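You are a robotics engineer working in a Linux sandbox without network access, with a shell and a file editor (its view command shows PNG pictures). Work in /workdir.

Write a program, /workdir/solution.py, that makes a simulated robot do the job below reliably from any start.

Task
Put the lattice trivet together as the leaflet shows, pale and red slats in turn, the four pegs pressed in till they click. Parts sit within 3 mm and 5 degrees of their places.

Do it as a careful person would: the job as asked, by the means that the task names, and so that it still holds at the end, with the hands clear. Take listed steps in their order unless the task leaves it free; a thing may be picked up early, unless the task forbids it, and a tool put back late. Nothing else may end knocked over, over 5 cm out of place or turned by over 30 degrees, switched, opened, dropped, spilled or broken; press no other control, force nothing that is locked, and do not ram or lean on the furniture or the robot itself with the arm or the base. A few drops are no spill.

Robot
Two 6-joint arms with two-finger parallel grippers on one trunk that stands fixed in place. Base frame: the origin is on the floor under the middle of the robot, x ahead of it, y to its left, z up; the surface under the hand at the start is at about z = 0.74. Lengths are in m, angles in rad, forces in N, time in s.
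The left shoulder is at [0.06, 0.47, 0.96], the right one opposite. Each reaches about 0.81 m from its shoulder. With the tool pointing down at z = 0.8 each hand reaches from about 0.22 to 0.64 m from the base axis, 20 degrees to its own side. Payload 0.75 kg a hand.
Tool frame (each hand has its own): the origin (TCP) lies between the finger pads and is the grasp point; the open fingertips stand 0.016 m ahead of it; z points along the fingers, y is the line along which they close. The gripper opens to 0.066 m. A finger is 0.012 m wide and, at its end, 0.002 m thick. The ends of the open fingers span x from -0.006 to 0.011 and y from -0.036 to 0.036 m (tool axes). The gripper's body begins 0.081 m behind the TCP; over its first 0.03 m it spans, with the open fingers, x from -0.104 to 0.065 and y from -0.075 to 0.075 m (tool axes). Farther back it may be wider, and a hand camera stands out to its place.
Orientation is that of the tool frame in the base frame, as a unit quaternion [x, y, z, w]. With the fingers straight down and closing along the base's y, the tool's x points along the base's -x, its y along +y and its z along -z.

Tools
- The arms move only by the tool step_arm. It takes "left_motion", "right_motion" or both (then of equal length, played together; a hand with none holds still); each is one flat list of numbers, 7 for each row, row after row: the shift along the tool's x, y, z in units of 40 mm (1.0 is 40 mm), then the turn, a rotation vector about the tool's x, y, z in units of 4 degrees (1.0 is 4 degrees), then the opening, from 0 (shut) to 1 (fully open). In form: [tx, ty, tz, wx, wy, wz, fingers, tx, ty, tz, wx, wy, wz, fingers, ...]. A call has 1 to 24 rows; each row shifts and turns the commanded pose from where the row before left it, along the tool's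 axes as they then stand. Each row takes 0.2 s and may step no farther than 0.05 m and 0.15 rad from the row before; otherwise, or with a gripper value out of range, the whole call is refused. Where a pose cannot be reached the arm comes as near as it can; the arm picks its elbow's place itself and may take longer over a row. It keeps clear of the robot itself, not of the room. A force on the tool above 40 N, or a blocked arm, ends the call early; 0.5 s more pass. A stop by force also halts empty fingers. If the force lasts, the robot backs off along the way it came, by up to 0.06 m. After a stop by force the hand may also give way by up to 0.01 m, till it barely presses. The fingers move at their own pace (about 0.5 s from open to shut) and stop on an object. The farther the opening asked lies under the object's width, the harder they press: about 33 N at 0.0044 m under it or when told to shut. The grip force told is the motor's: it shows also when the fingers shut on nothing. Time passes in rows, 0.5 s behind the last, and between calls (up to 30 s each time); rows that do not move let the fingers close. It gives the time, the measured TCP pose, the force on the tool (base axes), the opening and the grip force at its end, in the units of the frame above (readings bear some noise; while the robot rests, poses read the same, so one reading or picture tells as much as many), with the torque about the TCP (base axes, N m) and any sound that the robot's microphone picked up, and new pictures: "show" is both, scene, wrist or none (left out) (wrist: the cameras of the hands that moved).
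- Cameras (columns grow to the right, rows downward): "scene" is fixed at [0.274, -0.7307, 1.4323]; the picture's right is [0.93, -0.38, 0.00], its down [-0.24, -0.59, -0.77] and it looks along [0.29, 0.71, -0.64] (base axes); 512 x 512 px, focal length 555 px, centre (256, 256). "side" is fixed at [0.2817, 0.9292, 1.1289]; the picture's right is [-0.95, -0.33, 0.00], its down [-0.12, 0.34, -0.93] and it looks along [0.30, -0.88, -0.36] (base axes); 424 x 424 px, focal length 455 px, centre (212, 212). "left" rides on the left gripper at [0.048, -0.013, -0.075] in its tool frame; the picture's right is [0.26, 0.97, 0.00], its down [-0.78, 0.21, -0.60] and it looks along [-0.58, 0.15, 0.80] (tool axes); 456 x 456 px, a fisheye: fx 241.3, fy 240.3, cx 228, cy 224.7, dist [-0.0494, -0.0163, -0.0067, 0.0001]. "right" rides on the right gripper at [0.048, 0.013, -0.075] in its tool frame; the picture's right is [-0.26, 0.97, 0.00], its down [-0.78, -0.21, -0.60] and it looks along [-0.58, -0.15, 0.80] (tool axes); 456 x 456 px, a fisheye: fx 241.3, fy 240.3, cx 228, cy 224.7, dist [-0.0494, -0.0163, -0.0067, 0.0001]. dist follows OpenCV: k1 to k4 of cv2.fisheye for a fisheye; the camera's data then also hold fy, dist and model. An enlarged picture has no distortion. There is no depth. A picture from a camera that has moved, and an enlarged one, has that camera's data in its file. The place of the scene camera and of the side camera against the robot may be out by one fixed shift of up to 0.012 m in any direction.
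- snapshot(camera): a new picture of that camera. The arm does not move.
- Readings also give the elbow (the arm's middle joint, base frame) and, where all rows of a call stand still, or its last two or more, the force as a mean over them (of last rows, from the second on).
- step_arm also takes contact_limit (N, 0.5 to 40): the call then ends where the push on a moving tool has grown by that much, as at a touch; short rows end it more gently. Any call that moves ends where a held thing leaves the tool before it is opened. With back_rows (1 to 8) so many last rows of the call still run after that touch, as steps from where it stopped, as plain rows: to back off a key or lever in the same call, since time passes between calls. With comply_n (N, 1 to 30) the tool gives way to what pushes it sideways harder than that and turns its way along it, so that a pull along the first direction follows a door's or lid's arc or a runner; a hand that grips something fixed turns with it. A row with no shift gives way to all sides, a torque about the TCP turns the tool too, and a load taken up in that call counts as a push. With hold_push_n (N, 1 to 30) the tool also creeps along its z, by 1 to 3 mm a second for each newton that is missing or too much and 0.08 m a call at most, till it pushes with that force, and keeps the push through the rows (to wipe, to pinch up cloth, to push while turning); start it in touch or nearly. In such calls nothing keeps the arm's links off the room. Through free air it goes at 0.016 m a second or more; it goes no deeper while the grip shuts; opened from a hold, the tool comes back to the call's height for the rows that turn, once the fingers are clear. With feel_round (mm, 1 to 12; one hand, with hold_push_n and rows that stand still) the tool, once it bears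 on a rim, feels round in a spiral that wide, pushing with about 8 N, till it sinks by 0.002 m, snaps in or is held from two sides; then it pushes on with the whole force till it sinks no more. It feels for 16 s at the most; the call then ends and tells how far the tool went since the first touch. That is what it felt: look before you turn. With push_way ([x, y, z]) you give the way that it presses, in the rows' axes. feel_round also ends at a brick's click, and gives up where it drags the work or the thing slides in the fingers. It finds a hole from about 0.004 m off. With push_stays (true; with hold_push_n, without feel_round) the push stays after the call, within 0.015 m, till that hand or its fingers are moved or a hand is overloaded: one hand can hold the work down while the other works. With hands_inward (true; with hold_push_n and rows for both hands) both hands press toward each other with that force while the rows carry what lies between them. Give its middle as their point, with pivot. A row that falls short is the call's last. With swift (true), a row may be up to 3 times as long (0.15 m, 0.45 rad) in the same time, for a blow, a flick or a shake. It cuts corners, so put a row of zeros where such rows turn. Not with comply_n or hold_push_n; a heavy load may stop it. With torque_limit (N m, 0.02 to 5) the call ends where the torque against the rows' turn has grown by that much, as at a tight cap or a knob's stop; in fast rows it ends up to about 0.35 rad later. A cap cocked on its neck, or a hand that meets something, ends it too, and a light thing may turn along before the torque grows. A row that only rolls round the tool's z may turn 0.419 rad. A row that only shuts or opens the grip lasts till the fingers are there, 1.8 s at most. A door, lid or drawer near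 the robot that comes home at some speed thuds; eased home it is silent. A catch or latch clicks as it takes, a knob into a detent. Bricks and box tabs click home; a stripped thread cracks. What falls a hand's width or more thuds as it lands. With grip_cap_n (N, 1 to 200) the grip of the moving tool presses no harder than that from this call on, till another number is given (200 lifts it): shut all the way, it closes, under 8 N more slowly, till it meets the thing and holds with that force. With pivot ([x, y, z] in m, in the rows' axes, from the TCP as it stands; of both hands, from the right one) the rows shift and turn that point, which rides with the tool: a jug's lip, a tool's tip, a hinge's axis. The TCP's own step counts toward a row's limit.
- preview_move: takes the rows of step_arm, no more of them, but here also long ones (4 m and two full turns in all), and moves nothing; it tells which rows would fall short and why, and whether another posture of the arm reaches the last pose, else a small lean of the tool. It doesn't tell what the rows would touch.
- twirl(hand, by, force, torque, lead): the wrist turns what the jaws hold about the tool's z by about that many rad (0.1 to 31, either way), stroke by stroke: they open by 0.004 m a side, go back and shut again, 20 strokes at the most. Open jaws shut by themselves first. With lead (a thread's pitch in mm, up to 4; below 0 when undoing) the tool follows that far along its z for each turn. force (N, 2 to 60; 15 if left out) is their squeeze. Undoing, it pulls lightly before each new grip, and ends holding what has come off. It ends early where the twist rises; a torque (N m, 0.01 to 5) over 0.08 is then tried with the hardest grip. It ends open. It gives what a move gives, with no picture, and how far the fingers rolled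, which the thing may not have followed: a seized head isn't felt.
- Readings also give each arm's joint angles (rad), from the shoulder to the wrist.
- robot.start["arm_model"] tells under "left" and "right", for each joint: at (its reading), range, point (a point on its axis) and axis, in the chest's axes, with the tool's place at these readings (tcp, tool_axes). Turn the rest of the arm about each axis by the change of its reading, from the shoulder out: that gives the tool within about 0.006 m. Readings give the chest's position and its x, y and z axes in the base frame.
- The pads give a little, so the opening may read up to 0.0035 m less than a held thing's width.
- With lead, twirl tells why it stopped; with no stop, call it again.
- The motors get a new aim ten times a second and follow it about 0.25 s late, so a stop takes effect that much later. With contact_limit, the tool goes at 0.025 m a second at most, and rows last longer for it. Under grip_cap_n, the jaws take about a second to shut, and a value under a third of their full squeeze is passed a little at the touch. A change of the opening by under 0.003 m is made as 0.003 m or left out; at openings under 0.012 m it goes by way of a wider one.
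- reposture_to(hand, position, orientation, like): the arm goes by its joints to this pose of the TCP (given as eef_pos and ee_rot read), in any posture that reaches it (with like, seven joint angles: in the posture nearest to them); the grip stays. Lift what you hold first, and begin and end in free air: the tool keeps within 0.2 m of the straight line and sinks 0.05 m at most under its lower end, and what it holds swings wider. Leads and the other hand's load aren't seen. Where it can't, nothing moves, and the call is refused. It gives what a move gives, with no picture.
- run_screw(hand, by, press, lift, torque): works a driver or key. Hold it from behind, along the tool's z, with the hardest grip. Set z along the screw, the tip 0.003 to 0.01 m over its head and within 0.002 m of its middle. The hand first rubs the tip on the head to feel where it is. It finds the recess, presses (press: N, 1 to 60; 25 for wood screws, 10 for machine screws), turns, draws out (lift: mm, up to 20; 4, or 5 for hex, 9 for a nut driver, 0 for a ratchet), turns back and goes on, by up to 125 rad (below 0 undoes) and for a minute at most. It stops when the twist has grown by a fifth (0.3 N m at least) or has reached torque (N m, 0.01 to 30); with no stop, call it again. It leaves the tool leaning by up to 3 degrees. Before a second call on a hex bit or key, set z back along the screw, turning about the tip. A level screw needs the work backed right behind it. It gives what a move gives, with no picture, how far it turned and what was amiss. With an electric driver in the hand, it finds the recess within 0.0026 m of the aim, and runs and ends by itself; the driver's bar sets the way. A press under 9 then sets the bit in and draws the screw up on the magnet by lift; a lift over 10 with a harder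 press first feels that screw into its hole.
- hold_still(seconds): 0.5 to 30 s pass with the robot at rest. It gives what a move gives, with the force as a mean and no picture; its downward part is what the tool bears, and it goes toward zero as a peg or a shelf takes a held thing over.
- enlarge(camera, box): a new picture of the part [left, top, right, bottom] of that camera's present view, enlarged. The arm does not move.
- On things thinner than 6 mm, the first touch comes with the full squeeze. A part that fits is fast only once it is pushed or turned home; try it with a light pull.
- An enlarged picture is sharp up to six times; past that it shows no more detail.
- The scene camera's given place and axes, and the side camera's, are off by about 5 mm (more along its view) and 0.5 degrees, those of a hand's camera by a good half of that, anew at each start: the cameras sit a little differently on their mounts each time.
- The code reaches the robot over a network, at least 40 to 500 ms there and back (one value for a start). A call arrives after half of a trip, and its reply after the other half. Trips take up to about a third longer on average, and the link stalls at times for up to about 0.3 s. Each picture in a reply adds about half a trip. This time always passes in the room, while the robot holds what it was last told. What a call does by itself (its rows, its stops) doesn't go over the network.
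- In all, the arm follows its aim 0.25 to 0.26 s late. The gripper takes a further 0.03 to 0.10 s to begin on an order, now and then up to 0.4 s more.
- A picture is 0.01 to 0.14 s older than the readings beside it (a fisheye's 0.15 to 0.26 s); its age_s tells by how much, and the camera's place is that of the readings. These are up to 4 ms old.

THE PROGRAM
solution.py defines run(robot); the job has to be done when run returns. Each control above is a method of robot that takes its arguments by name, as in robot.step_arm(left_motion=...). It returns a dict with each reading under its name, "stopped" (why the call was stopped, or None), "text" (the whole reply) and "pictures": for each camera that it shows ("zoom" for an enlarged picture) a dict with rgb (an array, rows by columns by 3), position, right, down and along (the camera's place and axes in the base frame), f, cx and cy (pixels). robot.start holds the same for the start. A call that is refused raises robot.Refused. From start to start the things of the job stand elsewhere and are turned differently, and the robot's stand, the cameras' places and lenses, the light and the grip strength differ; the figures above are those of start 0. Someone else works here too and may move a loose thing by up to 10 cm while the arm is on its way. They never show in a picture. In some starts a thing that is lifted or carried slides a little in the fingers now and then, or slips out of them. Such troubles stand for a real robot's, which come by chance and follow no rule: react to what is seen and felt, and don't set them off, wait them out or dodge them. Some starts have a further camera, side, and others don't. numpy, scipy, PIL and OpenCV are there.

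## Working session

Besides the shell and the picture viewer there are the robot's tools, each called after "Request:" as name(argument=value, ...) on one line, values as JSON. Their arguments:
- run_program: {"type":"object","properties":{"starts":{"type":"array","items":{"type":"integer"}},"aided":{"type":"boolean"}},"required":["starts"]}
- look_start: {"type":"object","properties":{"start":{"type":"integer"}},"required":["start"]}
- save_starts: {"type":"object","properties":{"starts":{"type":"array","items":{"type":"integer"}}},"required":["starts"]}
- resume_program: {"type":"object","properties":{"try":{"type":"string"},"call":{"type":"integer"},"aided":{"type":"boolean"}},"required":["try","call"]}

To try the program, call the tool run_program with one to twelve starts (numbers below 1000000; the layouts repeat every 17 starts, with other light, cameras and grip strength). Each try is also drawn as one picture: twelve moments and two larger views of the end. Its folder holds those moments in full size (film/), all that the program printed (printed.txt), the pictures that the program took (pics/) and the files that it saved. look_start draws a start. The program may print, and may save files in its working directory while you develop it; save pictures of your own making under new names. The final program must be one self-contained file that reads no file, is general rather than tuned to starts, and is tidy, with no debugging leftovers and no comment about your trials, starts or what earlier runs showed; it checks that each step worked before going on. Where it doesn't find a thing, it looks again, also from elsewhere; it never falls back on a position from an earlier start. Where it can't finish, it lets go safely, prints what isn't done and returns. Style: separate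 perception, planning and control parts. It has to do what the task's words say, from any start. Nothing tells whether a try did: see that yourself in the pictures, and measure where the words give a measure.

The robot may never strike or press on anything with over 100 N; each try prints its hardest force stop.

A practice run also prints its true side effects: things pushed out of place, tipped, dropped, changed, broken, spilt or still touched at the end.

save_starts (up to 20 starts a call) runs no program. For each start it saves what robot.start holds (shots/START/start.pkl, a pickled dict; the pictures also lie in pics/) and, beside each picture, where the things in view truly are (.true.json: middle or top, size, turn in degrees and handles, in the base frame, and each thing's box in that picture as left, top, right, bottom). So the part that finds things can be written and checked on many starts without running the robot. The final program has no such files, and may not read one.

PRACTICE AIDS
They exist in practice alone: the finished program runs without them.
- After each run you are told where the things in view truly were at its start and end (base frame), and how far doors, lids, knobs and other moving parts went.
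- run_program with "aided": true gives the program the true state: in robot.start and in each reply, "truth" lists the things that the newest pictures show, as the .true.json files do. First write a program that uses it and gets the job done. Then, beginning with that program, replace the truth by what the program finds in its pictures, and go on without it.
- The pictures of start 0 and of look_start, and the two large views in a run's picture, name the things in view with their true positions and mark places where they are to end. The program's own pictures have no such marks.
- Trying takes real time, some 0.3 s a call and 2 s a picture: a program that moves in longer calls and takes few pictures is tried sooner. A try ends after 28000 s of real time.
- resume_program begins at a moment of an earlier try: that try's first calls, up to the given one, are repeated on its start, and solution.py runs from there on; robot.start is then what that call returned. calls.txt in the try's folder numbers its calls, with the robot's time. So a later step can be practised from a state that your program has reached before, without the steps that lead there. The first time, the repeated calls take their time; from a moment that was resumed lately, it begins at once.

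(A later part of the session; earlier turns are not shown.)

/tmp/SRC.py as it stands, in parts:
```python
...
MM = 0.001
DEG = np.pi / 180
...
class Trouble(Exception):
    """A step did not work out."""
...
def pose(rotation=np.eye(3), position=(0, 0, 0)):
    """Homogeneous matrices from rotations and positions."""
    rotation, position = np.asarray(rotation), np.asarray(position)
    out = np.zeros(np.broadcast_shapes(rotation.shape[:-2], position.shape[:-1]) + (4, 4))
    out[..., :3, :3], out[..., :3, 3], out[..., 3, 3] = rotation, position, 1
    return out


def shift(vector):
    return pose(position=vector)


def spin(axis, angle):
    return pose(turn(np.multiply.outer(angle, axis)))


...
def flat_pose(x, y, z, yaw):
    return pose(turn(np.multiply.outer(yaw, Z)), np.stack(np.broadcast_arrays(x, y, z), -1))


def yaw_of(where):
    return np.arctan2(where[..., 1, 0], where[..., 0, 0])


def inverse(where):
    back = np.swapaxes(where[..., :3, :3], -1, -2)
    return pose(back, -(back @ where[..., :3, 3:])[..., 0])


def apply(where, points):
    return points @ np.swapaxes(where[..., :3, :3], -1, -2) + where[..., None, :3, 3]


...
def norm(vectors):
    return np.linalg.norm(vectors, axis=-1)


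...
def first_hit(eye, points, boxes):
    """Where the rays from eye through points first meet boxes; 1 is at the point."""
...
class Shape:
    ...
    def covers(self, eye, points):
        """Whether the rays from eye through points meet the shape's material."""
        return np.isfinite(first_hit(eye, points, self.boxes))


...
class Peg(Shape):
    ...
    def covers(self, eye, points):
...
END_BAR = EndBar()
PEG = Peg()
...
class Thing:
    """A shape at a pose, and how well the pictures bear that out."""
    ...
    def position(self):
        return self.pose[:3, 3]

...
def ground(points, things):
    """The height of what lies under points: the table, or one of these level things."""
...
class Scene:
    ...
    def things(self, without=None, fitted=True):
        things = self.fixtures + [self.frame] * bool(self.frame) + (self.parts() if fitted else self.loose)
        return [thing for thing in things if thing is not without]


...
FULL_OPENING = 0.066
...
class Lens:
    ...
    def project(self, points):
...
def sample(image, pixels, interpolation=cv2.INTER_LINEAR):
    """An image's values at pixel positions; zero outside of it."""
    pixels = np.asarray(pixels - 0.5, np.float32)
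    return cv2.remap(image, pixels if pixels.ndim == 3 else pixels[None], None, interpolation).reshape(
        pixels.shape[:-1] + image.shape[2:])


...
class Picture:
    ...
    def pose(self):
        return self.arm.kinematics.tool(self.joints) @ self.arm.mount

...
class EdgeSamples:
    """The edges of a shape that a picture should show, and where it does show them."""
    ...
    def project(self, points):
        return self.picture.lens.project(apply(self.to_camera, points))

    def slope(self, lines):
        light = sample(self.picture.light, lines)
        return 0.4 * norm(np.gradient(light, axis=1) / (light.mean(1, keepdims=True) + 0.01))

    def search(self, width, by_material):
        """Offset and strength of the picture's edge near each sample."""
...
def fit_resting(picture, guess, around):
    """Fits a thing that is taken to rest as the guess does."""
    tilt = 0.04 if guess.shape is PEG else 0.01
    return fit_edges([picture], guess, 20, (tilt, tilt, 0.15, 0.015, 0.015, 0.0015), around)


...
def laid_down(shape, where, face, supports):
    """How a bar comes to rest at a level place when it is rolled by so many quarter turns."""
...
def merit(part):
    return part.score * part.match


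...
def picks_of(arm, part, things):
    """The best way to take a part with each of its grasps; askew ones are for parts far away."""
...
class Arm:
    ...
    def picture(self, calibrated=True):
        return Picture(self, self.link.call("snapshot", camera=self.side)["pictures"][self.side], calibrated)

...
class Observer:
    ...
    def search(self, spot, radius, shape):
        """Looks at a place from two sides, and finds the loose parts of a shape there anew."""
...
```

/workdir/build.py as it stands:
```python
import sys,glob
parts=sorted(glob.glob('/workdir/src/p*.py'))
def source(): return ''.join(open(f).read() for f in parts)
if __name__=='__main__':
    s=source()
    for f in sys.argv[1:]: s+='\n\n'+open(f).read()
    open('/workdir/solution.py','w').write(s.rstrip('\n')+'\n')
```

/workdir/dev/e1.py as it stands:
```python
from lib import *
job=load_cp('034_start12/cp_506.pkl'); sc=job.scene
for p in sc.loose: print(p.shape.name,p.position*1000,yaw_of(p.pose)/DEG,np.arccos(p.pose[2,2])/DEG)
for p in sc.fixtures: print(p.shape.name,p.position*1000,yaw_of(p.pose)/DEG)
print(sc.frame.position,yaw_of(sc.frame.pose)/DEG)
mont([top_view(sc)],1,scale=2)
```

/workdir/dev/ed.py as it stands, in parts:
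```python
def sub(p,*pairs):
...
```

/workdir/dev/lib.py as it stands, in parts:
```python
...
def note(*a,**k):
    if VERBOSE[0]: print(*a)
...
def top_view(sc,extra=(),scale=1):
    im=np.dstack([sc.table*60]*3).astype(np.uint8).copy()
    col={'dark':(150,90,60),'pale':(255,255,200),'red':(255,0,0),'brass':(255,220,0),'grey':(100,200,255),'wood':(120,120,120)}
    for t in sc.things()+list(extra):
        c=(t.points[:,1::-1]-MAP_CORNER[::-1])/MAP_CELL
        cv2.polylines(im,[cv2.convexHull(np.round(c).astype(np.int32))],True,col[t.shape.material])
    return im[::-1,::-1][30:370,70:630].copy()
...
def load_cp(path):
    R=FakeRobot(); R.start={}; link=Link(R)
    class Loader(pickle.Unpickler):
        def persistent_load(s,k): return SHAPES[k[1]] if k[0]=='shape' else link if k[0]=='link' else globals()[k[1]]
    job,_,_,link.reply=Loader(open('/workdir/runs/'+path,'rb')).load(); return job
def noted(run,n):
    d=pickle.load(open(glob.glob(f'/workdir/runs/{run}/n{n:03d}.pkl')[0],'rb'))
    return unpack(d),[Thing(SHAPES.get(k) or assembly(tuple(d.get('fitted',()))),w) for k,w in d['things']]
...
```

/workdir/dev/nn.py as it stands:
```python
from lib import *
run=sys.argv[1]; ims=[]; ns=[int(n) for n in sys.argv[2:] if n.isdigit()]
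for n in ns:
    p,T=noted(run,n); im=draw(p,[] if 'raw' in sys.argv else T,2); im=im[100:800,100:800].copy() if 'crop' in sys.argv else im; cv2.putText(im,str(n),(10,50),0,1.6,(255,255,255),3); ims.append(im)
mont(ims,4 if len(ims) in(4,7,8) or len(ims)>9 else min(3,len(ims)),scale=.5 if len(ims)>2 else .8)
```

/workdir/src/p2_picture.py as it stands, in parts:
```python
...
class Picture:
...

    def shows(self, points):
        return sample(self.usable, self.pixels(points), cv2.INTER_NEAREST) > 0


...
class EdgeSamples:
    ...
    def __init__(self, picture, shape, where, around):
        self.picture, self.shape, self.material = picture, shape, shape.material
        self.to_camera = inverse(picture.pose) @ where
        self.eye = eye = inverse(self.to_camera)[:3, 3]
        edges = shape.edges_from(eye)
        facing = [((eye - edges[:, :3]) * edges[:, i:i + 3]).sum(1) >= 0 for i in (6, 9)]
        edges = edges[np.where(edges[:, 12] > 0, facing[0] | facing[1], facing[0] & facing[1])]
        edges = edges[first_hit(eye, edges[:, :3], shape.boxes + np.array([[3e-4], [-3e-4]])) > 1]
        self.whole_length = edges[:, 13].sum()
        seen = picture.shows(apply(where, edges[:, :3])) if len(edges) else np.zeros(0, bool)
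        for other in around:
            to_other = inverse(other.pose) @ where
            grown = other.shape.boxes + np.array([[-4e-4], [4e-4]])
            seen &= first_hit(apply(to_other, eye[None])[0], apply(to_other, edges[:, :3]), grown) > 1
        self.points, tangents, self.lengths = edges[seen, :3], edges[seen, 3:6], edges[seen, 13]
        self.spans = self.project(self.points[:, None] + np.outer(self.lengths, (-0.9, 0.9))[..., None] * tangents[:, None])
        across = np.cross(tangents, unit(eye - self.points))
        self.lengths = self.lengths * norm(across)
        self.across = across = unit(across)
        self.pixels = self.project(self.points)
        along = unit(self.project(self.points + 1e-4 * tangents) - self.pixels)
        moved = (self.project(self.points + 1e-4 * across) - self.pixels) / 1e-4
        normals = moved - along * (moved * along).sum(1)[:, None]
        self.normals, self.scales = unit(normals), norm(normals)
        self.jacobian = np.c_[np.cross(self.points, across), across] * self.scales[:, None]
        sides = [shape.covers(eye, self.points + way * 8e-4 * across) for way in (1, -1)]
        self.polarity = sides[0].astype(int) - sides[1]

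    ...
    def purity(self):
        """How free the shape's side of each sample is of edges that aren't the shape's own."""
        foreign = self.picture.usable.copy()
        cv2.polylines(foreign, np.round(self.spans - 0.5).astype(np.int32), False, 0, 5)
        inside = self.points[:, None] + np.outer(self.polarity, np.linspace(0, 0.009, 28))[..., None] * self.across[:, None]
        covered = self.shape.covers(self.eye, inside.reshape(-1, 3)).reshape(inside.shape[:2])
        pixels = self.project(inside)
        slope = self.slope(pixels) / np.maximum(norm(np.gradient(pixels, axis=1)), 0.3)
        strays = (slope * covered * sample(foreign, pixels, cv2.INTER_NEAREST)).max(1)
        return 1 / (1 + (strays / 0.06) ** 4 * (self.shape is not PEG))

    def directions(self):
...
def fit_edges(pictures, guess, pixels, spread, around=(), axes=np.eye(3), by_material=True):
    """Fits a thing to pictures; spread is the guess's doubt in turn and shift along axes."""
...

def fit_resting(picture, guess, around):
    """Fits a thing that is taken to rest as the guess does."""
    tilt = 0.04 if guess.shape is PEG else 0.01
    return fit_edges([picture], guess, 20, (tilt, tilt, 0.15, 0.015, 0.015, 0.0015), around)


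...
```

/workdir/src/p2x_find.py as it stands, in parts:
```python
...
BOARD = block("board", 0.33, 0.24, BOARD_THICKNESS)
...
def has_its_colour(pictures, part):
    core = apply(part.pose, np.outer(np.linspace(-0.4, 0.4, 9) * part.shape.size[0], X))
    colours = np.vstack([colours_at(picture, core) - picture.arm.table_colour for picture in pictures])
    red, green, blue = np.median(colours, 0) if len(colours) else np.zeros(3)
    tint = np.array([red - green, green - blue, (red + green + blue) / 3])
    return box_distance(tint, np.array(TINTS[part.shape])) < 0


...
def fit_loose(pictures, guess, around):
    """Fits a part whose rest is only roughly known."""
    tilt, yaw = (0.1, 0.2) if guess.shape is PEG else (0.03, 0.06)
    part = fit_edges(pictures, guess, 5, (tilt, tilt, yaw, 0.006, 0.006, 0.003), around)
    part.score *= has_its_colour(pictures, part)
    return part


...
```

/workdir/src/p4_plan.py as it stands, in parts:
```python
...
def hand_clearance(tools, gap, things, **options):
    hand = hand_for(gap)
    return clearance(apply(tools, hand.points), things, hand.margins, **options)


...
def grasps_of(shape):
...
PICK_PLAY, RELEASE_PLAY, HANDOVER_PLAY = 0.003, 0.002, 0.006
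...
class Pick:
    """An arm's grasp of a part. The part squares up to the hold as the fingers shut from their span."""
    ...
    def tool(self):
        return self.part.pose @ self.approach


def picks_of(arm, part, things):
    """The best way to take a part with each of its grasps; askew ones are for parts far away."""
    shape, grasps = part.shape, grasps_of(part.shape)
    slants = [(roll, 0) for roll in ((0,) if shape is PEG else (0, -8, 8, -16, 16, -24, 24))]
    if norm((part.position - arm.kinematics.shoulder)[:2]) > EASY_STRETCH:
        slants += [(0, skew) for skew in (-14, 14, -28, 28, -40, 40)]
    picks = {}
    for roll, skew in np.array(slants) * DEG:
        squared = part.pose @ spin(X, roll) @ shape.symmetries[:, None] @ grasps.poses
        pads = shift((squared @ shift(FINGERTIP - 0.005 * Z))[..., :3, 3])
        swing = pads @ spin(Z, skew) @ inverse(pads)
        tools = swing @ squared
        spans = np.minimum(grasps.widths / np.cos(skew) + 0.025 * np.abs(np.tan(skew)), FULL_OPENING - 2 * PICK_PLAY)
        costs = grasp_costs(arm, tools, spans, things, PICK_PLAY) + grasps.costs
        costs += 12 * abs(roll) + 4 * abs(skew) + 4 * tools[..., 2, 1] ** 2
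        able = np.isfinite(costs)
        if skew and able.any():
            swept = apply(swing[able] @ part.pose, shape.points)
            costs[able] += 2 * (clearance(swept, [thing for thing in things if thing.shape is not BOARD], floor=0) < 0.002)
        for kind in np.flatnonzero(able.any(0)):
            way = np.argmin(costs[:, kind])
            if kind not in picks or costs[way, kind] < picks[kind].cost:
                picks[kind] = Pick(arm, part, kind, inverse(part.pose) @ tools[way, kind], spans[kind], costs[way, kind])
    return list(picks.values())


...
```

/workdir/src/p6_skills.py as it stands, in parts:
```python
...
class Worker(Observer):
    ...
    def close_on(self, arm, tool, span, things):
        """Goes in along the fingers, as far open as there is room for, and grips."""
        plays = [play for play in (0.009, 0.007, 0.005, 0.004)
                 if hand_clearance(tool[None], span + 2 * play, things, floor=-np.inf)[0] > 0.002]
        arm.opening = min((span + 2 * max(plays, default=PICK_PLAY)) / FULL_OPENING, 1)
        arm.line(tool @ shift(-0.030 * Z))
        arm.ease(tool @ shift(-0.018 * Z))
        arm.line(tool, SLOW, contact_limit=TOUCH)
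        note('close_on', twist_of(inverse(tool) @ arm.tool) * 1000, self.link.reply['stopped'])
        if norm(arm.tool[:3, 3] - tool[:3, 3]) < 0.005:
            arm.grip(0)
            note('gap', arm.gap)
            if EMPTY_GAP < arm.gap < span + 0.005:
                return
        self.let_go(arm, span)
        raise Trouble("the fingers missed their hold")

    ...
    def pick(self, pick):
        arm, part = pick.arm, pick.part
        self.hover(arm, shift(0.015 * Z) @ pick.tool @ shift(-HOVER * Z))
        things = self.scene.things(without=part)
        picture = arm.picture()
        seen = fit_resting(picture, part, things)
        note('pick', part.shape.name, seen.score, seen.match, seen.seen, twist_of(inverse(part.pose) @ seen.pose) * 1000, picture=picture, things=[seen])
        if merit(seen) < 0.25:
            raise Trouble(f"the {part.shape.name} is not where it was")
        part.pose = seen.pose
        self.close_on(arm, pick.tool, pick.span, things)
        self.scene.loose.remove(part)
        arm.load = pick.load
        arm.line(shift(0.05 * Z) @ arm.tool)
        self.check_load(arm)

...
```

View /workdir/pics/m.png

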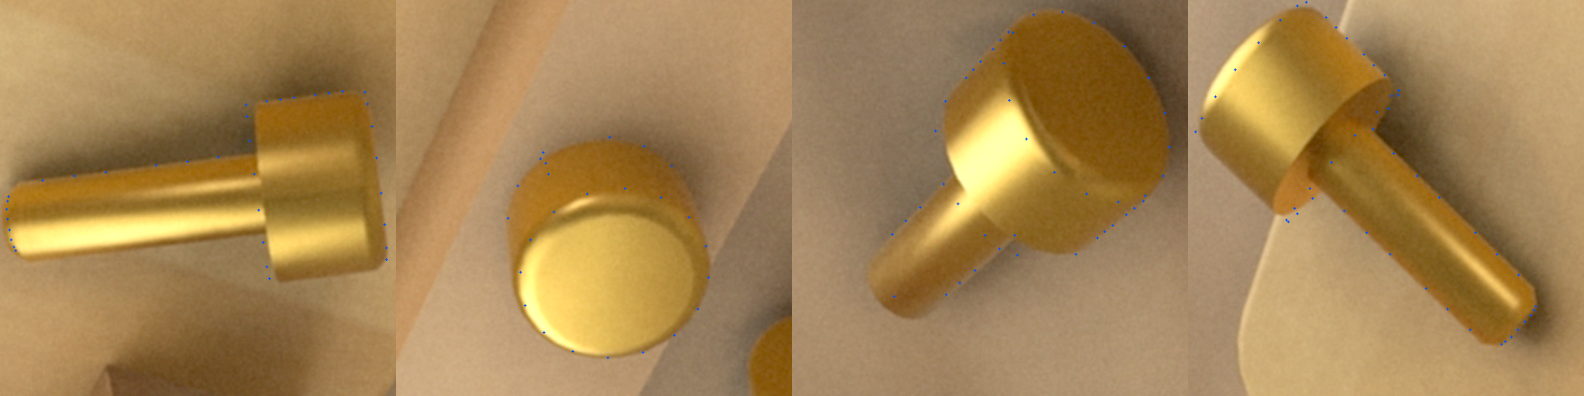

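```bash
cd /workdir/dev; sed -i "s/'wood':(120,120,120)}/'wood':(120,120,120),'cloth':(200,0,200)}/" lib.py; cat >> e1.py <<'EOF'
part=sc.loose[0]
print(len(picks_of(job.arms[0],part,sc.things(without=part))))
part.pose=shift(0.002*Z)@part.pose
print(len(picks_of(job.arms[0],part,sc.things(without=part))))
EOF
python3 e1.py | tail -3; cat truth.py; cat t4.py; cat d5.py
```

```text
[ 0.3  -0.06  0.77] -79.63679594765208
0
99
SH={'long dark runner':RUNNER,'pale slat':PALE_SLAT,'red slat':RED_SLAT,'end bar':END_BAR,'brass peg':PEG}
def truth_scene(truth):
    sc=Scene(); xs=map_points(0)
    for t in truth:
        n=t['name']; c=np.array(t['centre']) if 'centre' in t else None
        if n=='trivet frame': sc.frame=Thing(FRAME,flat_pose(*c[:2],.765,t['yaw']*DEG))
        elif 'board' in n:
            w=flat_pose(*c[:2],.74,t['yaw']*DEG+np.pi/2); sc.fixtures.append(blk('board',w,(.33,.24,.01)))
            if 'runner' in n: sc.fixtures.append(blk('holder',w@shift([-.005,.098,.01]),(.2,.03,.028))); bx=c[0]; mid=c[1]-.297
            else: bx=c[0]; mid=c[1]+.297
        elif n in SH:
            sh=SH[n]; yaw=t['yaw']*DEG+(np.pi/2 if n=='end bar' else 0); w=flat_pose(*c,yaw)
            if sh is PEG: w=w@spin(Y,t['tilt']*DEG)@shift([0,0,.0125])
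            elif t['tilt']>60: w=w@spin(X,t['tilt']*DEG)
            sc.loose.append(Thing(sh,w))
    names=[t['name'] for t in truth]
    if 'runner board' not in names:
        w=flat_pose(bx,mid+.297,.74,0); sc.fixtures+=[blk('board',w,(.33,.24,.01)),blk('holder',w@shift([-.005,.098,.01]),(.2,.03,.028))]
    if 'slat board' not in names: sc.fixtures.append(blk('board',flat_pose(bx,mid-.297,.74,0),(.33,.24,.01)))
    sc.fixtures+=[blk('leaflet',flat_pose(bx+.265,mid,.74,0),(.193,.42,.265)),blk('cloth',flat_pose(.695,.567,.74,0),(.17,.175,.035)),blk('cloth',flat_pose(.675,-.545,.74,0),(.17,.17,.07))]
    sc.table=(xs[...,0]>bx-.33)&(np.abs(xs[...,1])<.62)
    return sc
def blk(n,w,size): return Thing(block(n,*size),w)
from lib import *
GROUPS=[[0,1,2],[3,4,5],[6,7],[8,9],[10,11,12,13]]
def scene_of(s,rng):
    sc=truth_scene(shot_truth(s))
    for t in sc.fixtures:
        if t.shape.name=='board': t.shape=BOARD
    for p in sc.loose:
        if p.shape is PEG and abs(p.pose[2,2])<.5:
            c=p.position-.0125*p.pose[:3,2]; a=rng.uniform(0,6.28); p.pose=peg_laid_down(c+.0125*np.array([np.cos(a),np.sin(a),0]),a,sc.fixtures[:3])
    return sc
if __name__=='__main__':
  for s in map(int,sys.argv[1:]):
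    arms=list(fake_arms(s).values()); sc=scene_of(s,np.random.default_rng(s)); t=time.time()
    c,st=plan_drags(arms,sc.frame.pose,STEPS,room_map(sc.table,sc.fixtures+sc.loose))[0]
    sc.frame.pose=stroke_places(st[-1])[-1]; out=[]
    for g in GROUPS:
        g=list(g); n=0
        while g:
            n+=1
            try:
                if n>9: raise Trouble()
                k=plan_pick(arms,sc,g,[])
            except Trouble as e: out.append(f'!!{STEPS[g[0]][0].name}{[ (p.position*1000).round() for p in sc.loose if p.shape is STEPS[g[0]][0]]}'); sc.fitted.update({k:Thing(*STEPS[k]) for k in g}); break
            arm,part,width=k.arm,k.part,k.width; tool=part.pose@k.approach
            txt=f"{part.shape.name[:3]}:{arm.side[0]}{np.arccos(-tool[2,2])/DEG:.0f}"+(f"r{np.arcsin(tool[2,1])/DEG:.0f}" if abs(tool[2,1])>.05 else '')+(f"k{(k.span-width)*1000:.0f}" if k.span>width+1e-4 else '')+('s' if width==.008 else '')+(f"[{k.cost:.1f}]" if k.cost>2 else '')
            sc.loose.remove(part); arm.load=k.load
            for j in range(4):
                arm.link.reply=dict(arm.link.reply,**{arm.side+'_finger_gap':width})
                c,step,pl=plan_fitting(arm,sc,g)
                if np.isfinite(c): txt+=f">{np.arccos(-(pl@inverse(arm.load.pose))[2,2])/DEG:.0f}"+(f"({c:.1f})" if c>1 else ''); g.remove(step); sc.fitted[step]=Thing(*STEPS[step]); break
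                other=arms[arm is arms[0]]
                c,give,take,width=plan_handover(arm,other,arm.load,width,sc,fitting_costs(arms,sc,g))
                if give is None: w=plan_set_down(arm,sc)@arm.load.pose; sc.loose.append(Thing(part.shape,w)); txt+=f'D({w[0,3]:.2f},{w[1,3]:.2f})'; break
                txt+=f'H{width*1000:.0f}'; other.load=Thing(part.shape,inverse(take)); arm.load=None; arm=other
            arm.load=None; out.append(txt)
    print(s,' '.join(x for x in out if len(x)>11 or 'H' in x or x[0]=='p' and x[1]=='e'),round(time.time()-t,1),flush=True)
from d1 import *
VERBOSE[0]=False
WANT={RUNNER:3,RED_SLAT:2,END_BAR:2,PALE_SLAT:3,PEG:4}
def scene10(s,tags=('survey',)):
    D,places,P=survey(s,tags); sc=Scene(); sc.table,sc.fixtures=find_fixtures(P); sc.frame=Thing(FRAME,places[max(places)])
    for p in P: p.arm.table_colour=table_colour([q for q in P if q.arm.side==p.arm.side],sc.frame)
    return D,P,sc
def centre(f): return f.position-(.0125*f.pose[:3,2] if f.shape is PEG else 0)
def report(s,D,sc,F):
    T=list({(t['name'],tuple(t['centre'])):t for t in D['truth'] if t['name'] in SH}.values()); used=set(); out=[]
    for t in T:
        c=[f for f in F if f.shape is SH[t['name']] and norm(centre(f)-t['centre'])<.02]
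        if not c: out.append(f"MISS {t['name']} {t['centre']} {t['tilt']}"); continue
        f=max(c,key=merit); used|={id(x) for x in c}; tilt=np.arccos(f.pose[2,2])/DEG
        if f.shape is END_BAR: tilt=min(tilt,180-tilt)
        e=(centre(f)-t['centre'])*1000
        out.append(f"{f.shape.name[:3]}{f.score*100:.0f}/{f.match*100:.0f}"+(f" z{e[2]:.0f}" if abs(e[2])>2 else '')+(f" xy{norm(e[:2]):.0f}" if norm(e[:2])>9 else '')+(f" T{tilt:.0f}/{t['tilt']}" if abs(tilt-t['tilt'])>4 else ''))
    print(s,'; '.join(out)); print('     false',' '.join(f"{f.shape.name[:3]}{f.score*100:.0f}/{f.match*100:.0f}@{f.position[0]*100:.0f},{f.position[1]*100:.0f}" for f in sorted(F,key=merit)[::-1] if id(f) not in used and merit(f)>.12),flush=True)
if __name__=='__main__':
    for s in list(map(int,sys.argv[1:])) or S10:
        D,P,sc=scene10(s); t0=time.time(); F=find_parts(P,sc,KINDS); report(s,D,sc,F)
```

View /workdir/runs/034_start12/film.png

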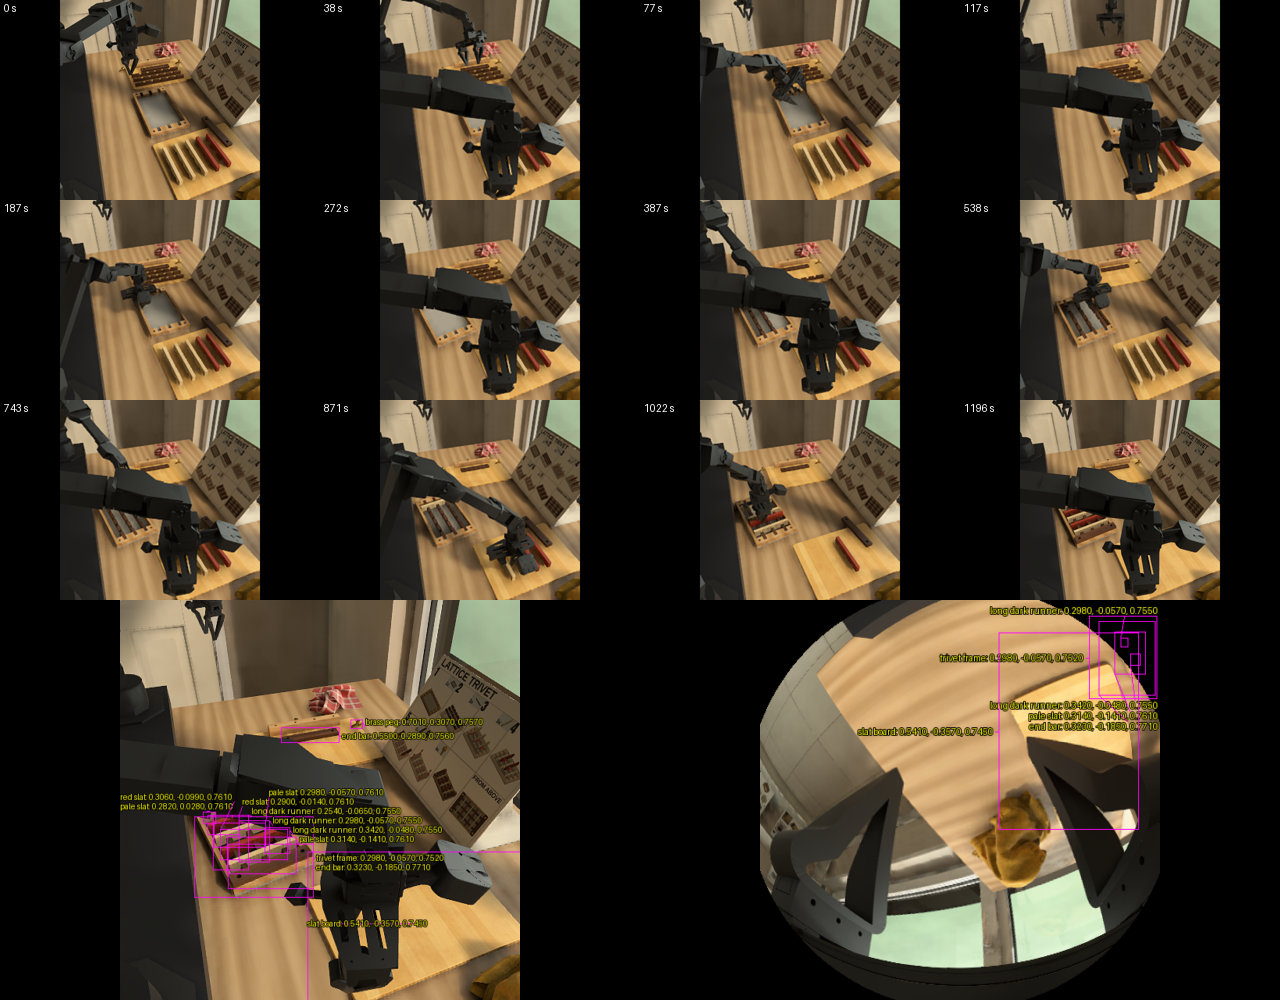

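```bash
cd /workdir/dev; grep -E 'pick |found' ../runs/034_start12/notes.txt | cut -c1-700; cat > e2.py <<'EOF'
from lib import *
import re
run='034_start12'; job=load_cp(run+'/cp_118.pkl'); sc=job.scene
for l in open(f'/workdir/runs/{run}/notes.txt'):
    m=re.search(r'\[n(\d+)\] pick ',l)
    if not m: continue
    p,(t,)=noted(run,int(m[1])); out=[]
    for face in range(2 if t.shape is END_BAR else 4):
        g=Thing(t.shape,laid_down(t.shape,flat_pose(*t.position[:2],0,yaw_of(t.pose)),face,sc.fixtures[:3]))
        f=fit_resting(p,g,sc.fixtures); out.append((round(f.score,2),round(f.match,2),round(f.evidence*100,1)))
    print(m[1],t.shape.name,round(np.arccos(t.pose[2,2])/DEG),np.array(out).tolist())
EOF
python3 e2.py
```

```text
#78  found [('run', 538, 237, 758, 0, 0.66), ('run', 539, 191, 757, 0, 0.54), ('run', 535, 147, 757, 177, 0.48), ('red', 546, -360, 762, 3, 0.67), ('red', 592, -356, 762, 0, 0.58), ('end', 554, 286, 753, 1, 0.72), ('end', 637, -268, 755, 2, 0.67), ('pal', 454, -363, 763, 1, 0.71), ('pal', 499, -361, 763, 2, 0.66), ('pal', 409, -364, 764, 1, 0.57), ('peg', 716, 305, 759, 78, 0.68), ('peg', 377, 354, 748, 77, 0.64), ('peg', 542, 398, 747, 74, 0.52), ('peg', 661, 395, 745, 79, 0.41)]
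#122 [n017] pick runner 0.822 0.625 0.692 [ 8.6 10.   2.4  0.4 -0.5  1.8]
#154 [n024] pick runner 0.887 0.626 0.686 [ 8.6  4.4  0.3 -1.3  0.8  2.9]
#186 [n031] pick runner 0.724 0.610 0.500 [-6.   3.3  1.8 -3.2 -1.5 -3. ]
#278 [n048] pick runner 0.753 0.815 0.787 [ 15.4 -11.1   0.5   2.9  -0.1  -0.1]
#327 [n058] pick pale slat 0.937 0.792 0.654 [23.7  0.2  8.4 -0.9  0.5 -1.9]
#359 [n065] pick pale slat 0.950 0.887 0.691 [ 9.7 -0.1  6.2 -0.2 -0.6 -1. ]
#387 [n072] pick pale slat 0.932 0.826 0.692 [ 4.9  0.1  5.2 -0.1 -0.9 -1.2]
#416 [n079] pick red slat 0.915 0.849 0.655 [13.2  4.7  4.1  0.4 -0.2 -0.7]
#452 [n088] pick red slat 0.918 0.842 0.658 [21.   4.7  7.   2.2 -0.  -0.8]
#482 [n095] pick end bar 0.771 0.730 0.953 [ 0.3 -3.1  5.1  1.  -0.1 -0.2]
017 runner 1 [[0.87, 0.62, 25.4], [0.55, 0.4, 13.8], [0.82, 0.55, 24.3], [0.63, 0.35, 20.7]]
024 runner 1 [[0.86, 0.63, 28.5], [0.55, 0.37, 14.2], [0.84, 0.61, 25.2], [0.64, 0.39, 22.7]]
031 runner 178 [[0.81, 0.57, 15.5], [0.29, 0.15, -2.2], [0.77, 0.56, 14.7], [0.25, 0.14, -2.2]]
048 runner 178 [[0.67, 0.54, 23.3], [0.49, 0.35, 7.8], [0.75, 0.8, 36.9], [0.43, 0.22, 3.1]]
058 pale slat 0 [[0.95, 0.86, 19.9], [0.59, 0.5, 19.3], [0.93, 0.63, 10.2], [0.48, 0.35, 5.2]]
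065 pale slat 2 [[0.93, 0.84, 19.8], [0.55, 0.49, 16.4], [0.85, 0.55, 8.1], [0.41, 0.38, 11.4]]
072 pale slat 3 [[0.95, 0.8, 18.8], [0.43, 0.5, 11.0], [0.77, 0.58, 6.6], [0.41, 0.38, 12.3]]
079 red slat 1 [[0.92, 0.85, 18.3], [0.73, 0.47, 16.4], [0.89, 0.67, 14.2], [0.68, 0.42, 13.6]]
088 red slat 2 [[0.93, 0.87, 14.7], [0.58, 0.39, 9.5], [0.93, 0.63, 10.7], [0.45, 0.33, 4.4]]
095 end bar 3 [[0.77, 0.72, 17.2], [0.36, 0.35, 4.3]]
```

```bash
cd /workdir/dev; python3 nn.py 034_start12 17 24 31 48 32 33
```

```text
(no output)
```

View /workdir/pics/m.png

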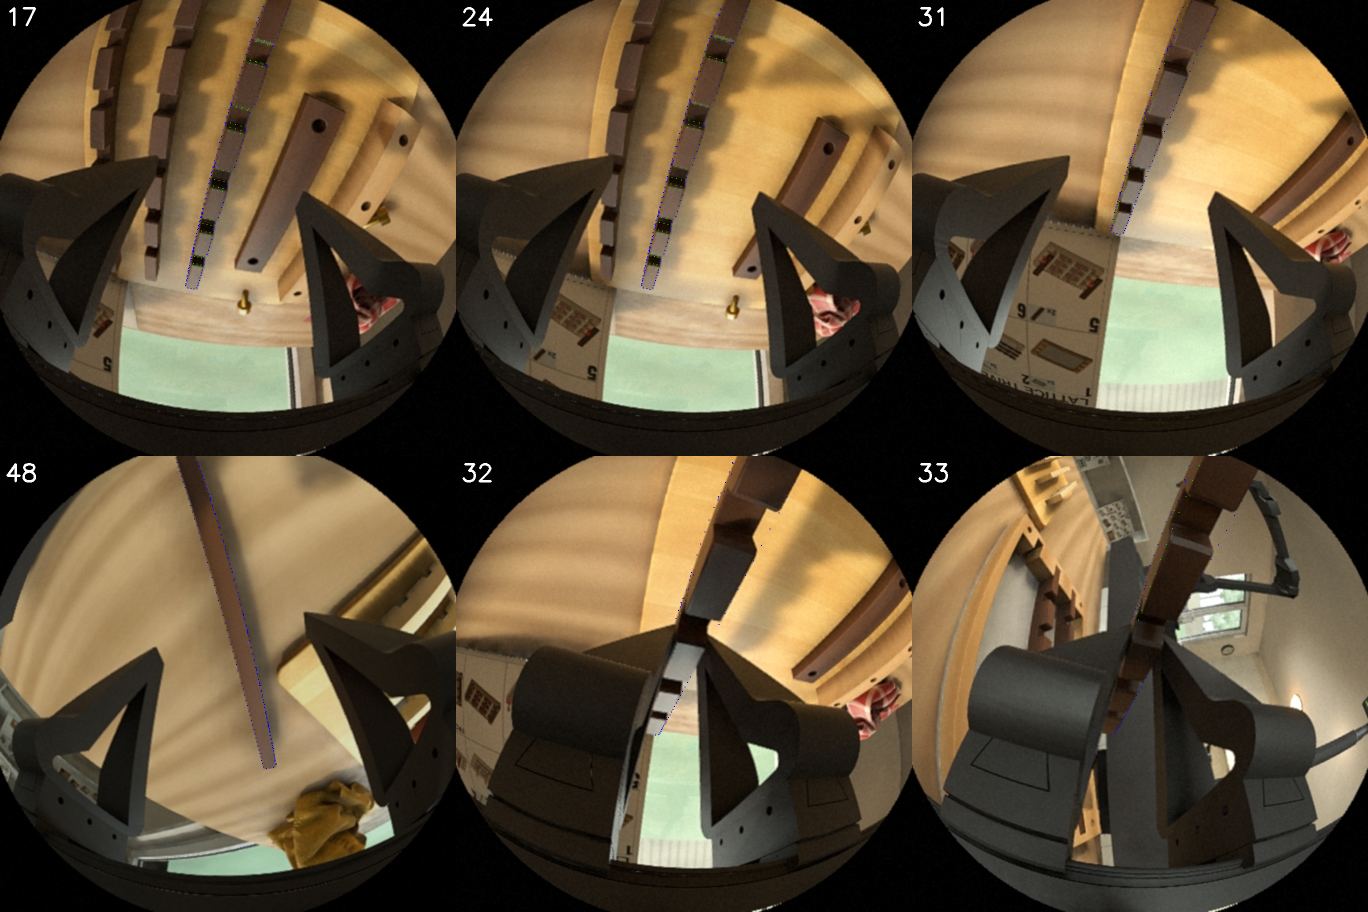

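```bash
cd /workdir/dev; cat d1.py | head -30; cat > e3.py <<'EOF'
from lib import *
import re
def strays(picture,thing,around):
    shape=thing.shape
    edges=EdgeSamples(picture,shape,thing.pose,around)
    foreign=picture.usable.copy()
    cv2.polylines(foreign,np.round(edges.spans-0.5).astype(np.int32),False,0,4)
    (x0,y0,z0),(x1,y1,z1)=shape.bounds
    x=np.arange(x0+.002,x1-.002,.001)
    yz=[(y,z) for y in (y0,y1) for z in np.linspace(z0,z1,6)[1:-1]]+[(y,z) for z in (z0,z1) for y in (y0/2,0,y1/2)]
    lines=np.array([np.c_[x,np.tile(a,(len(x),1))] for a in yz]); pts=lines.reshape(-1,3)
    seen=first_hit(edges.eye,pts,shape.boxes+np.array([[3e-4],[-3e-4]]))
    ok=(seen>1)&shape.covers(edges.eye,pts)
    for other in around:
        to=inverse(other.pose)@thing.pose
        ok&=first_hit(apply(to,edges.eye[None])[0],apply(to,pts),other.shape.boxes)>1
    px=edges.project(lines); step=np.maximum(norm(np.gradient(px,axis=1)),.3)
    light=sample(picture.light,px); slope=.4*norm(np.gradient(light,axis=1)/(light+.01))/step
    w=ok.reshape(slope.shape)*sample(foreign,px,cv2.INTER_NEAREST)*step
    s=1/(1+(.07/np.maximum(slope,1e-6))**4)
    return (w*s).sum(),w.sum()
if __name__=='__main__':
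  run='034_start12'; job=load_cp(run+'/cp_118.pkl'); sc=job.scene
  for l in open(f'/workdir/runs/{run}/notes.txt'):
    m=re.search(r'\[n(\d+)\] pick ',l)
    if not m: continue
    p,(t,)=noted(run,int(m[1])); out=[]
    for face in range(2 if t.shape is END_BAR else 4):
        g=Thing(t.shape,laid_down(t.shape,flat_pose(*t.position[:2],0,yaw_of(t.pose)),face,sc.fixtures[:3]))
        f=fit_resting(p,g,sc.fixtures); a,b=strays(p,f,sc.fixtures); out.append((round(merit(f),2),round(a/b,3)))
    print(m[1],t.shape.name,round(np.arccos(t.pose[2,2])/DEG),np.array(out).tolist())
EOF
python3 e3.py
```

```text
from lib import *
def survey(s,tags=('survey',)):
    D,arms,places=load_cal(s); out=[]
    for d in D['log']:
        if d['tag'].split()[0] in tags:
            a=arms[d['side']]; a.link.reply=d['r']
            out.append(Picture(FakeArm(dict(side=a.side,joints=a.joints,mount=a.mount,gap=a.gap,kin=a.kinematics.__dict__,data=d['pic'])),d['pic']))
    return D,places,out
def show(im): return im[::-1,::-1]
if __name__=='__main__':
    ims=[]
    for s in map(int,sys.argv[1:]):
        D,places,P=survey(s); L=[from_above(p,p.rgb.astype(np.float32),.745) for p in P]
        A=np.array([np.where(h[...,None]>0,i,np.nan) for i,h in L]); ims.append(show(np.nan_to_num(np.nanmedian(A,0))))
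    mont(ims,2,scale=.85)
017 runner 1 [[0.54, 0.037], [0.22, 0.117], [0.45, 0.216], [0.22, 0.149]]
024 runner 1 [[0.54, 0.036], [0.2, 0.12], [0.51, 0.223], [0.25, 0.15]]
031 runner 178 [[0.46, 0.036], [0.04, 0.164], [0.43, 0.228], [0.03, 0.172]]
048 runner 178 [[0.36, 0.001], [0.17, 0.003], [0.6, 0.001], [0.1, 0.003]]
058 pale slat 0 [[0.82, 0.0], [0.29, 0.019], [0.59, 0.0], [0.17, 0.001]]
065 pale slat 2 [[0.79, 0.0], [0.27, 0.022], [0.47, 0.02], [0.15, 0.026]]
072 pale slat 3 [[0.76, 0.001], [0.21, 0.025], [0.45, 0.028], [0.16, 0.032]]
079 red slat 1 [[0.78, 0.001], [0.34, 0.017], [0.6, 0.001], [0.28, 0.034]]
088 red slat 2 [[0.8, 0.0], [0.23, 0.017], [0.58, 0.0], [0.15, 0.0]]
095 end bar 3 [[0.55, 0.001], [0.13, 0.03]]
```

```bash
cd /workdir/dev; cat > x.py <<'EOF'
from ed import sub
sub('src/p2_picture.py',
('''        self.whole_length = edges[:, 13].sum()
        seen = picture.shows(apply(where, edges[:, :3])) if len(edges) else np.zeros(0, bool)
        for other in around:
            to_other = inverse(other.pose) @ where
            grown = other.shape.boxes + np.array([[-4e-4], [4e-4]])
            seen &= first_hit(apply(to_other, eye[None])[0], apply(to_other, edges[:, :3]), grown) > 1
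''','''        self.whole_length = edges[:, 13].sum()
        seen = picture.shows(apply(where, edges[:, :3]), around) if len(edges) else np.zeros(0, bool)
'''),
('''    def shows(self, points):
        return sample(self.usable, self.pixels(points), cv2.INTER_NEAREST) > 0
''','''    def shows(self, points, around=()):
        """Which points lie in the picture, and not behind these things."""
        seen, eye = sample(self.usable, self.pixels(points), cv2.INTER_NEAREST) > 0, self.pose[None, :3, 3]
        for thing in around:
            back, grown = inverse(thing.pose), thing.shape.boxes + np.array([[-4e-4], [4e-4]])
            seen &= first_hit(apply(back, eye)[0], apply(back, points), grown) > 1
        return seen
'''),
('''        foreign = self.picture.usable.copy()
        cv2.polylines(foreign, np.round(self.spans - 0.5).astype(np.int32), False, 0, 5)
        inside =''','''        inside ='''),
('''        pixels = self.project(inside)
        slope = self.slope(pixels) / np.maximum(norm(np.gradient(pixels, axis=1)), 0.3)
        strays = (slope * covered * sample(foreign, pixels, cv2.INTER_NEAREST)).max(1)
        return 1 / (1 + (strays / 0.06) ** 4 * (self.shape is not PEG))
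''','''        slope, weights = self.foreign_slope(inside)
        return 1 / (1 + ((slope * covered * (weights > 0)).max(1) / 0.06) ** 4 * (self.shape is not PEG))

    def foreign_slope(self, lines):
        """The picture's slope along lines on the shape, and its pixels per point away from the shape's own edges."""
        foreign, pixels = self.picture.usable.copy(), self.project(lines)
        cv2.polylines(foreign, np.round(self.spans - 0.5).astype(np.int32), False, 0, 5)
        steps = np.maximum(norm(np.gradient(pixels, axis=1)), 0.3)
        return self.slope(pixels) / steps, steps * sample(foreign, pixels, cv2.INTER_NEAREST)
'''),
('''def fit_resting(picture, guess, around):
    """Fits a thing that is taken to rest as the guess does."""
    tilt = 0.04 if guess.shape is PEG else 0.01
    return fit_edges([picture], guess, 20, (tilt, tilt, 0.15, 0.015, 0.015, 0.0015), around)
''','''def plainness(pictures, part, around):
    """How free a bar's faces are of edges that cross them, as notches do where the part's pose has none."""
    shape, crossed, total = part.shape, 0, 1e-9
    (half, side, top), shares = shape.bounds[1], np.linspace(-0.6, 0.6, 4)
    ring = [(0, way * side, share * top) for way in (-1, 1) for share in shares]
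    ring += [(0, share * side, way * top) for way in (-1, 1) for share in shares]
    lines = np.array(ring)[:, None] + np.outer(np.arange(2 * MM - half, half - 2 * MM, MM), X)
    points = lines.reshape(-1, 3)
    for picture in pictures * (shape is not PEG):
        edges = EdgeSamples(picture, shape, part.pose, around)
        seen = np.abs(first_hit(edges.eye, points, shape.boxes) - 1) < 1e-3
        seen[seen] = picture.shows(apply(part.pose, points[seen]), around) if seen.any() else False
        slope, weights = edges.foreign_slope(lines)
        weights = weights * seen.reshape(weights.shape)
        crossed, total = crossed + (weights * slope ** 4 / (slope ** 4 + 0.07 ** 4)).sum(), total + weights.sum()
    return np.exp(-3 * max(crossed / total - 0.02, 0))


def fit_resting(picture, guess, around):
    """Fits a thing that is taken to rest as the guess does."""
    tilt = 0.04 if guess.shape is PEG else 0.01
    part = fit_edges([picture], guess, 20, (tilt, tilt, 0.15, 0.015, 0.015, 0.0015), around)
    part.score *= plainness([picture], part, around)
    return part
'''))
sub('src/p2x_find.py',
("    part.score *= has_its_colour(pictures, part)\n","    part.score *= has_its_colour(pictures, part) and plainness(pictures, part, around)\n"))
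sub('src/p4_plan.py',
('''    shape, grasps = part.shape, grasps_of(part.shape)
    slants =''','''    shape, grasps = part.shape, grasps_of(part.shape)
    sunk = ground(part.points, [thing for thing in things if thing.shape is BOARD]) - part.points[:, 2]
    where = shift(sunk[sunk < 0.005].max(initial=0) * Z) @ part.pose
    slants ='''),
("squared = part.pose @ spin(X, roll)","squared = where @ spin(X, roll)"),
("swept = apply(swing[able] @ part.pose, shape.points)","swept = apply(swing[able] @ where, shape.points)"),
("Pick(arm, part, kind, inverse(part.pose) @ tools[way, kind]","Pick(arm, part, kind, inverse(where) @ tools[way, kind]"))
sub('src/p6_skills.py',
('''        plays = [play for play in (0.009, 0.007, 0.005, 0.004)
                 if hand_clearance(tool[None], span + 2 * play, things, floor=-np.inf)[0] > 0.002]
        arm.opening = min((span + 2 * max(plays, default=PICK_PLAY)) / FULL_OPENING, 1)
''','''        plays = np.array([PICK_PLAY, 0.004, 0.005, 0.007, 0.009])
        room = [hand_clearance(tool, span + 2 * play, things, enough=0.002, floor=-np.inf) for play in plays]
        arm.opening = min((span + 2 * plays[room > room[0] - 0.0003].max()) / FULL_OPENING, 1)
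'''),
('''        part.pose = seen.pose
        self.close_on(arm, pick.tool''','''        if isinstance(part.shape, NotchedBar):
            turned = fit_resting(picture, Thing(part.shape, seen.pose @ spin(X, np.pi)), things)
            note('turned', merit(seen), merit(turned))
            if merit(turned) > merit(seen) + 0.03:
                raise Trouble(f"the {part.shape.name} lies the other way up")
        part.pose = seen.pose
        self.close_on(arm, pick.tool'''))
EOF
python3 x.py; cat > e2.py <<'EOF'
from lib import *
import re
run='034_start12'; job=load_cp(run+'/cp_118.pkl'); sc=job.scene
for l in open(f'/workdir/runs/{run}/notes.txt'):
    m=re.search(r'\[n(\d+)\] pick ',l)
    if not m: continue
    p,(t,)=noted(run,int(m[1])); out=[]
    for face in (0,2):
        f=fit_resting(p,Thing(t.shape,t.pose@spin(X,face*np.pi/2)),sc.fixtures); out.append(round(merit(f),2))
    print(m[1],t.shape.name,round(np.arccos(t.pose[2,2])/DEG),np.array(out).tolist())
EOF
python3 e2.py; cd ..; echo "resume_from('034_start12/cp_506.pkl')" > dev/res.py; python3 build.py dev/harness.py dev/res.py
```

```text
017 runner 1 [0.53, 0.4]
024 runner 1 [0.56, 0.37]
031 runner 178 [0.32, 0.47]
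048 runner 178 [0.63, 0.39]
058 pale slat 0 [0.83, 0.59]
065 pale slat 2 [0.85, 0.48]
072 pale slat 3 [0.77, 0.47]
079 red slat 1 [0.79, 0.61]
088 red slat 2 [0.83, 0.62]
095 end bar 3 [0.57, 0.57]
```

Request:
resume_program(try="034_start12", call=506)

```text
start 12: the program ran to its end; ended at 3910 s after 1251 calls; force stops 1, the hardest at 40 N; side effects: none; picture: runs/035_start12/film.png
truly, at the start (base frame, m): trivet frame middle [0.458, -0.063, 0.752], turned -88.0 degrees; long dark runner middle [0.535, 0.151, 0.76], turned 0.0 degrees; long dark runner middle [0.535, 0.195, 0.76], turned 0.0 degrees; long dark runner middle [0.535, 0.239, 0.76], turned 0.0 degrees; pale slat middle [0.406, -0.364, 0.763], turned -87.0 degrees; red slat middle [0.544, -0.357, 0.763], turned -87.0 degrees; pale slat middle [0.452, -0.361, 0.763], turned -87.0 degrees; red slat middle [0.59, -0.354, 0.763], turned -87.0 degrees; pale slat middle [0.498, -0.359, 0.763], turned -87.0 degrees; end bar middle [0.55, 0.289, 0.756], turned -90.0 degrees; end bar middle [0.635, -0.265, 0.756], turned -173.0 degrees; brass peg middle [0.362, 0.348, 0.747], turned 158.0 degrees; brass peg middle [0.701, 0.307, 0.757], turned -113.0 degrees; brass peg middle [0.657, 0.386, 0.747], turned -93.0 degrees; brass peg middle [0.549, 0.395, 0.747], turned -30.0 degrees; runner board middle [0.55, 0.247, 0.759], turned -90.0 degrees
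truly, at the end (base frame, m): trivet frame middle [0.34, -0.091, 0.752], turned -76.0 degrees; long dark runner middle [0.384, -0.08, 0.755], turned -76.0 degrees; long dark runner middle [0.341, -0.091, 0.755], turned -76.0 degrees; long dark runner middle [0.297, -0.102, 0.755], turned -76.0 degrees; pale slat middle [0.319, -0.008, 0.761], turned -166.0 degrees; red slat middle [0.331, -0.05, 0.761], turned -166.0 degrees; pale slat middle [0.362, -0.175, 0.761], turned 15.0 degrees; red slat middle [0.351, -0.133, 0.761], turned 14.0 degrees; pale slat middle [0.341, -0.091, 0.761], turned -165.0 degrees; end bar middle [0.309, 0.035, 0.771], turned -75.0 degrees; end bar middle [0.372, -0.216, 0.771], turned -74.0 degrees; brass peg middle [0.374, 0.052, 0.769], turned -89.0 degrees; brass peg middle [0.701, 0.307, 0.757], turned -114.0 degrees; brass peg middle [0.297, 0.059, 0.747], turned -115.0 degrees; brass peg middle [0.346, 0.192, 0.747], turned 34.0 degrees; slat board middle [0.541, -0.357, 0.745], turned -87.0 degrees
Trying again: the peg does not go into its place.
Trying again: the peg does not go into its place.
Trying again: the peg has left the left hand.
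Trying again: the peg has left the left hand.
Trying again: the peg does not go into its place.
Trying again: the peg does not go into its place.
Trying again: the frame is not in sight.
Trying again: the peg does not go into its place.
Trying again: the peg does not go into its place.
Trying again: the peg has left the left hand.
Trying again: the peg does not go into its place.
Trying again: reposture_to was refused: it found no way there; nothing moved.
Trying again: the left arm was stopped on its way: stopped in row 21 (left hand): the force on the tool passed its limit at 40 N (the readings are from after the stop); the commanded pose is now the measured one.
Trying again: the frame has been moved.
Trying again: the frame has been moved.
Trying again: the peg does not go into its place.
Trying again: the peg does not go into its place.
Trying again: the peg does not go into its place.
Stopped: too many tries with the pegs.
Not done: peg, peg.
```

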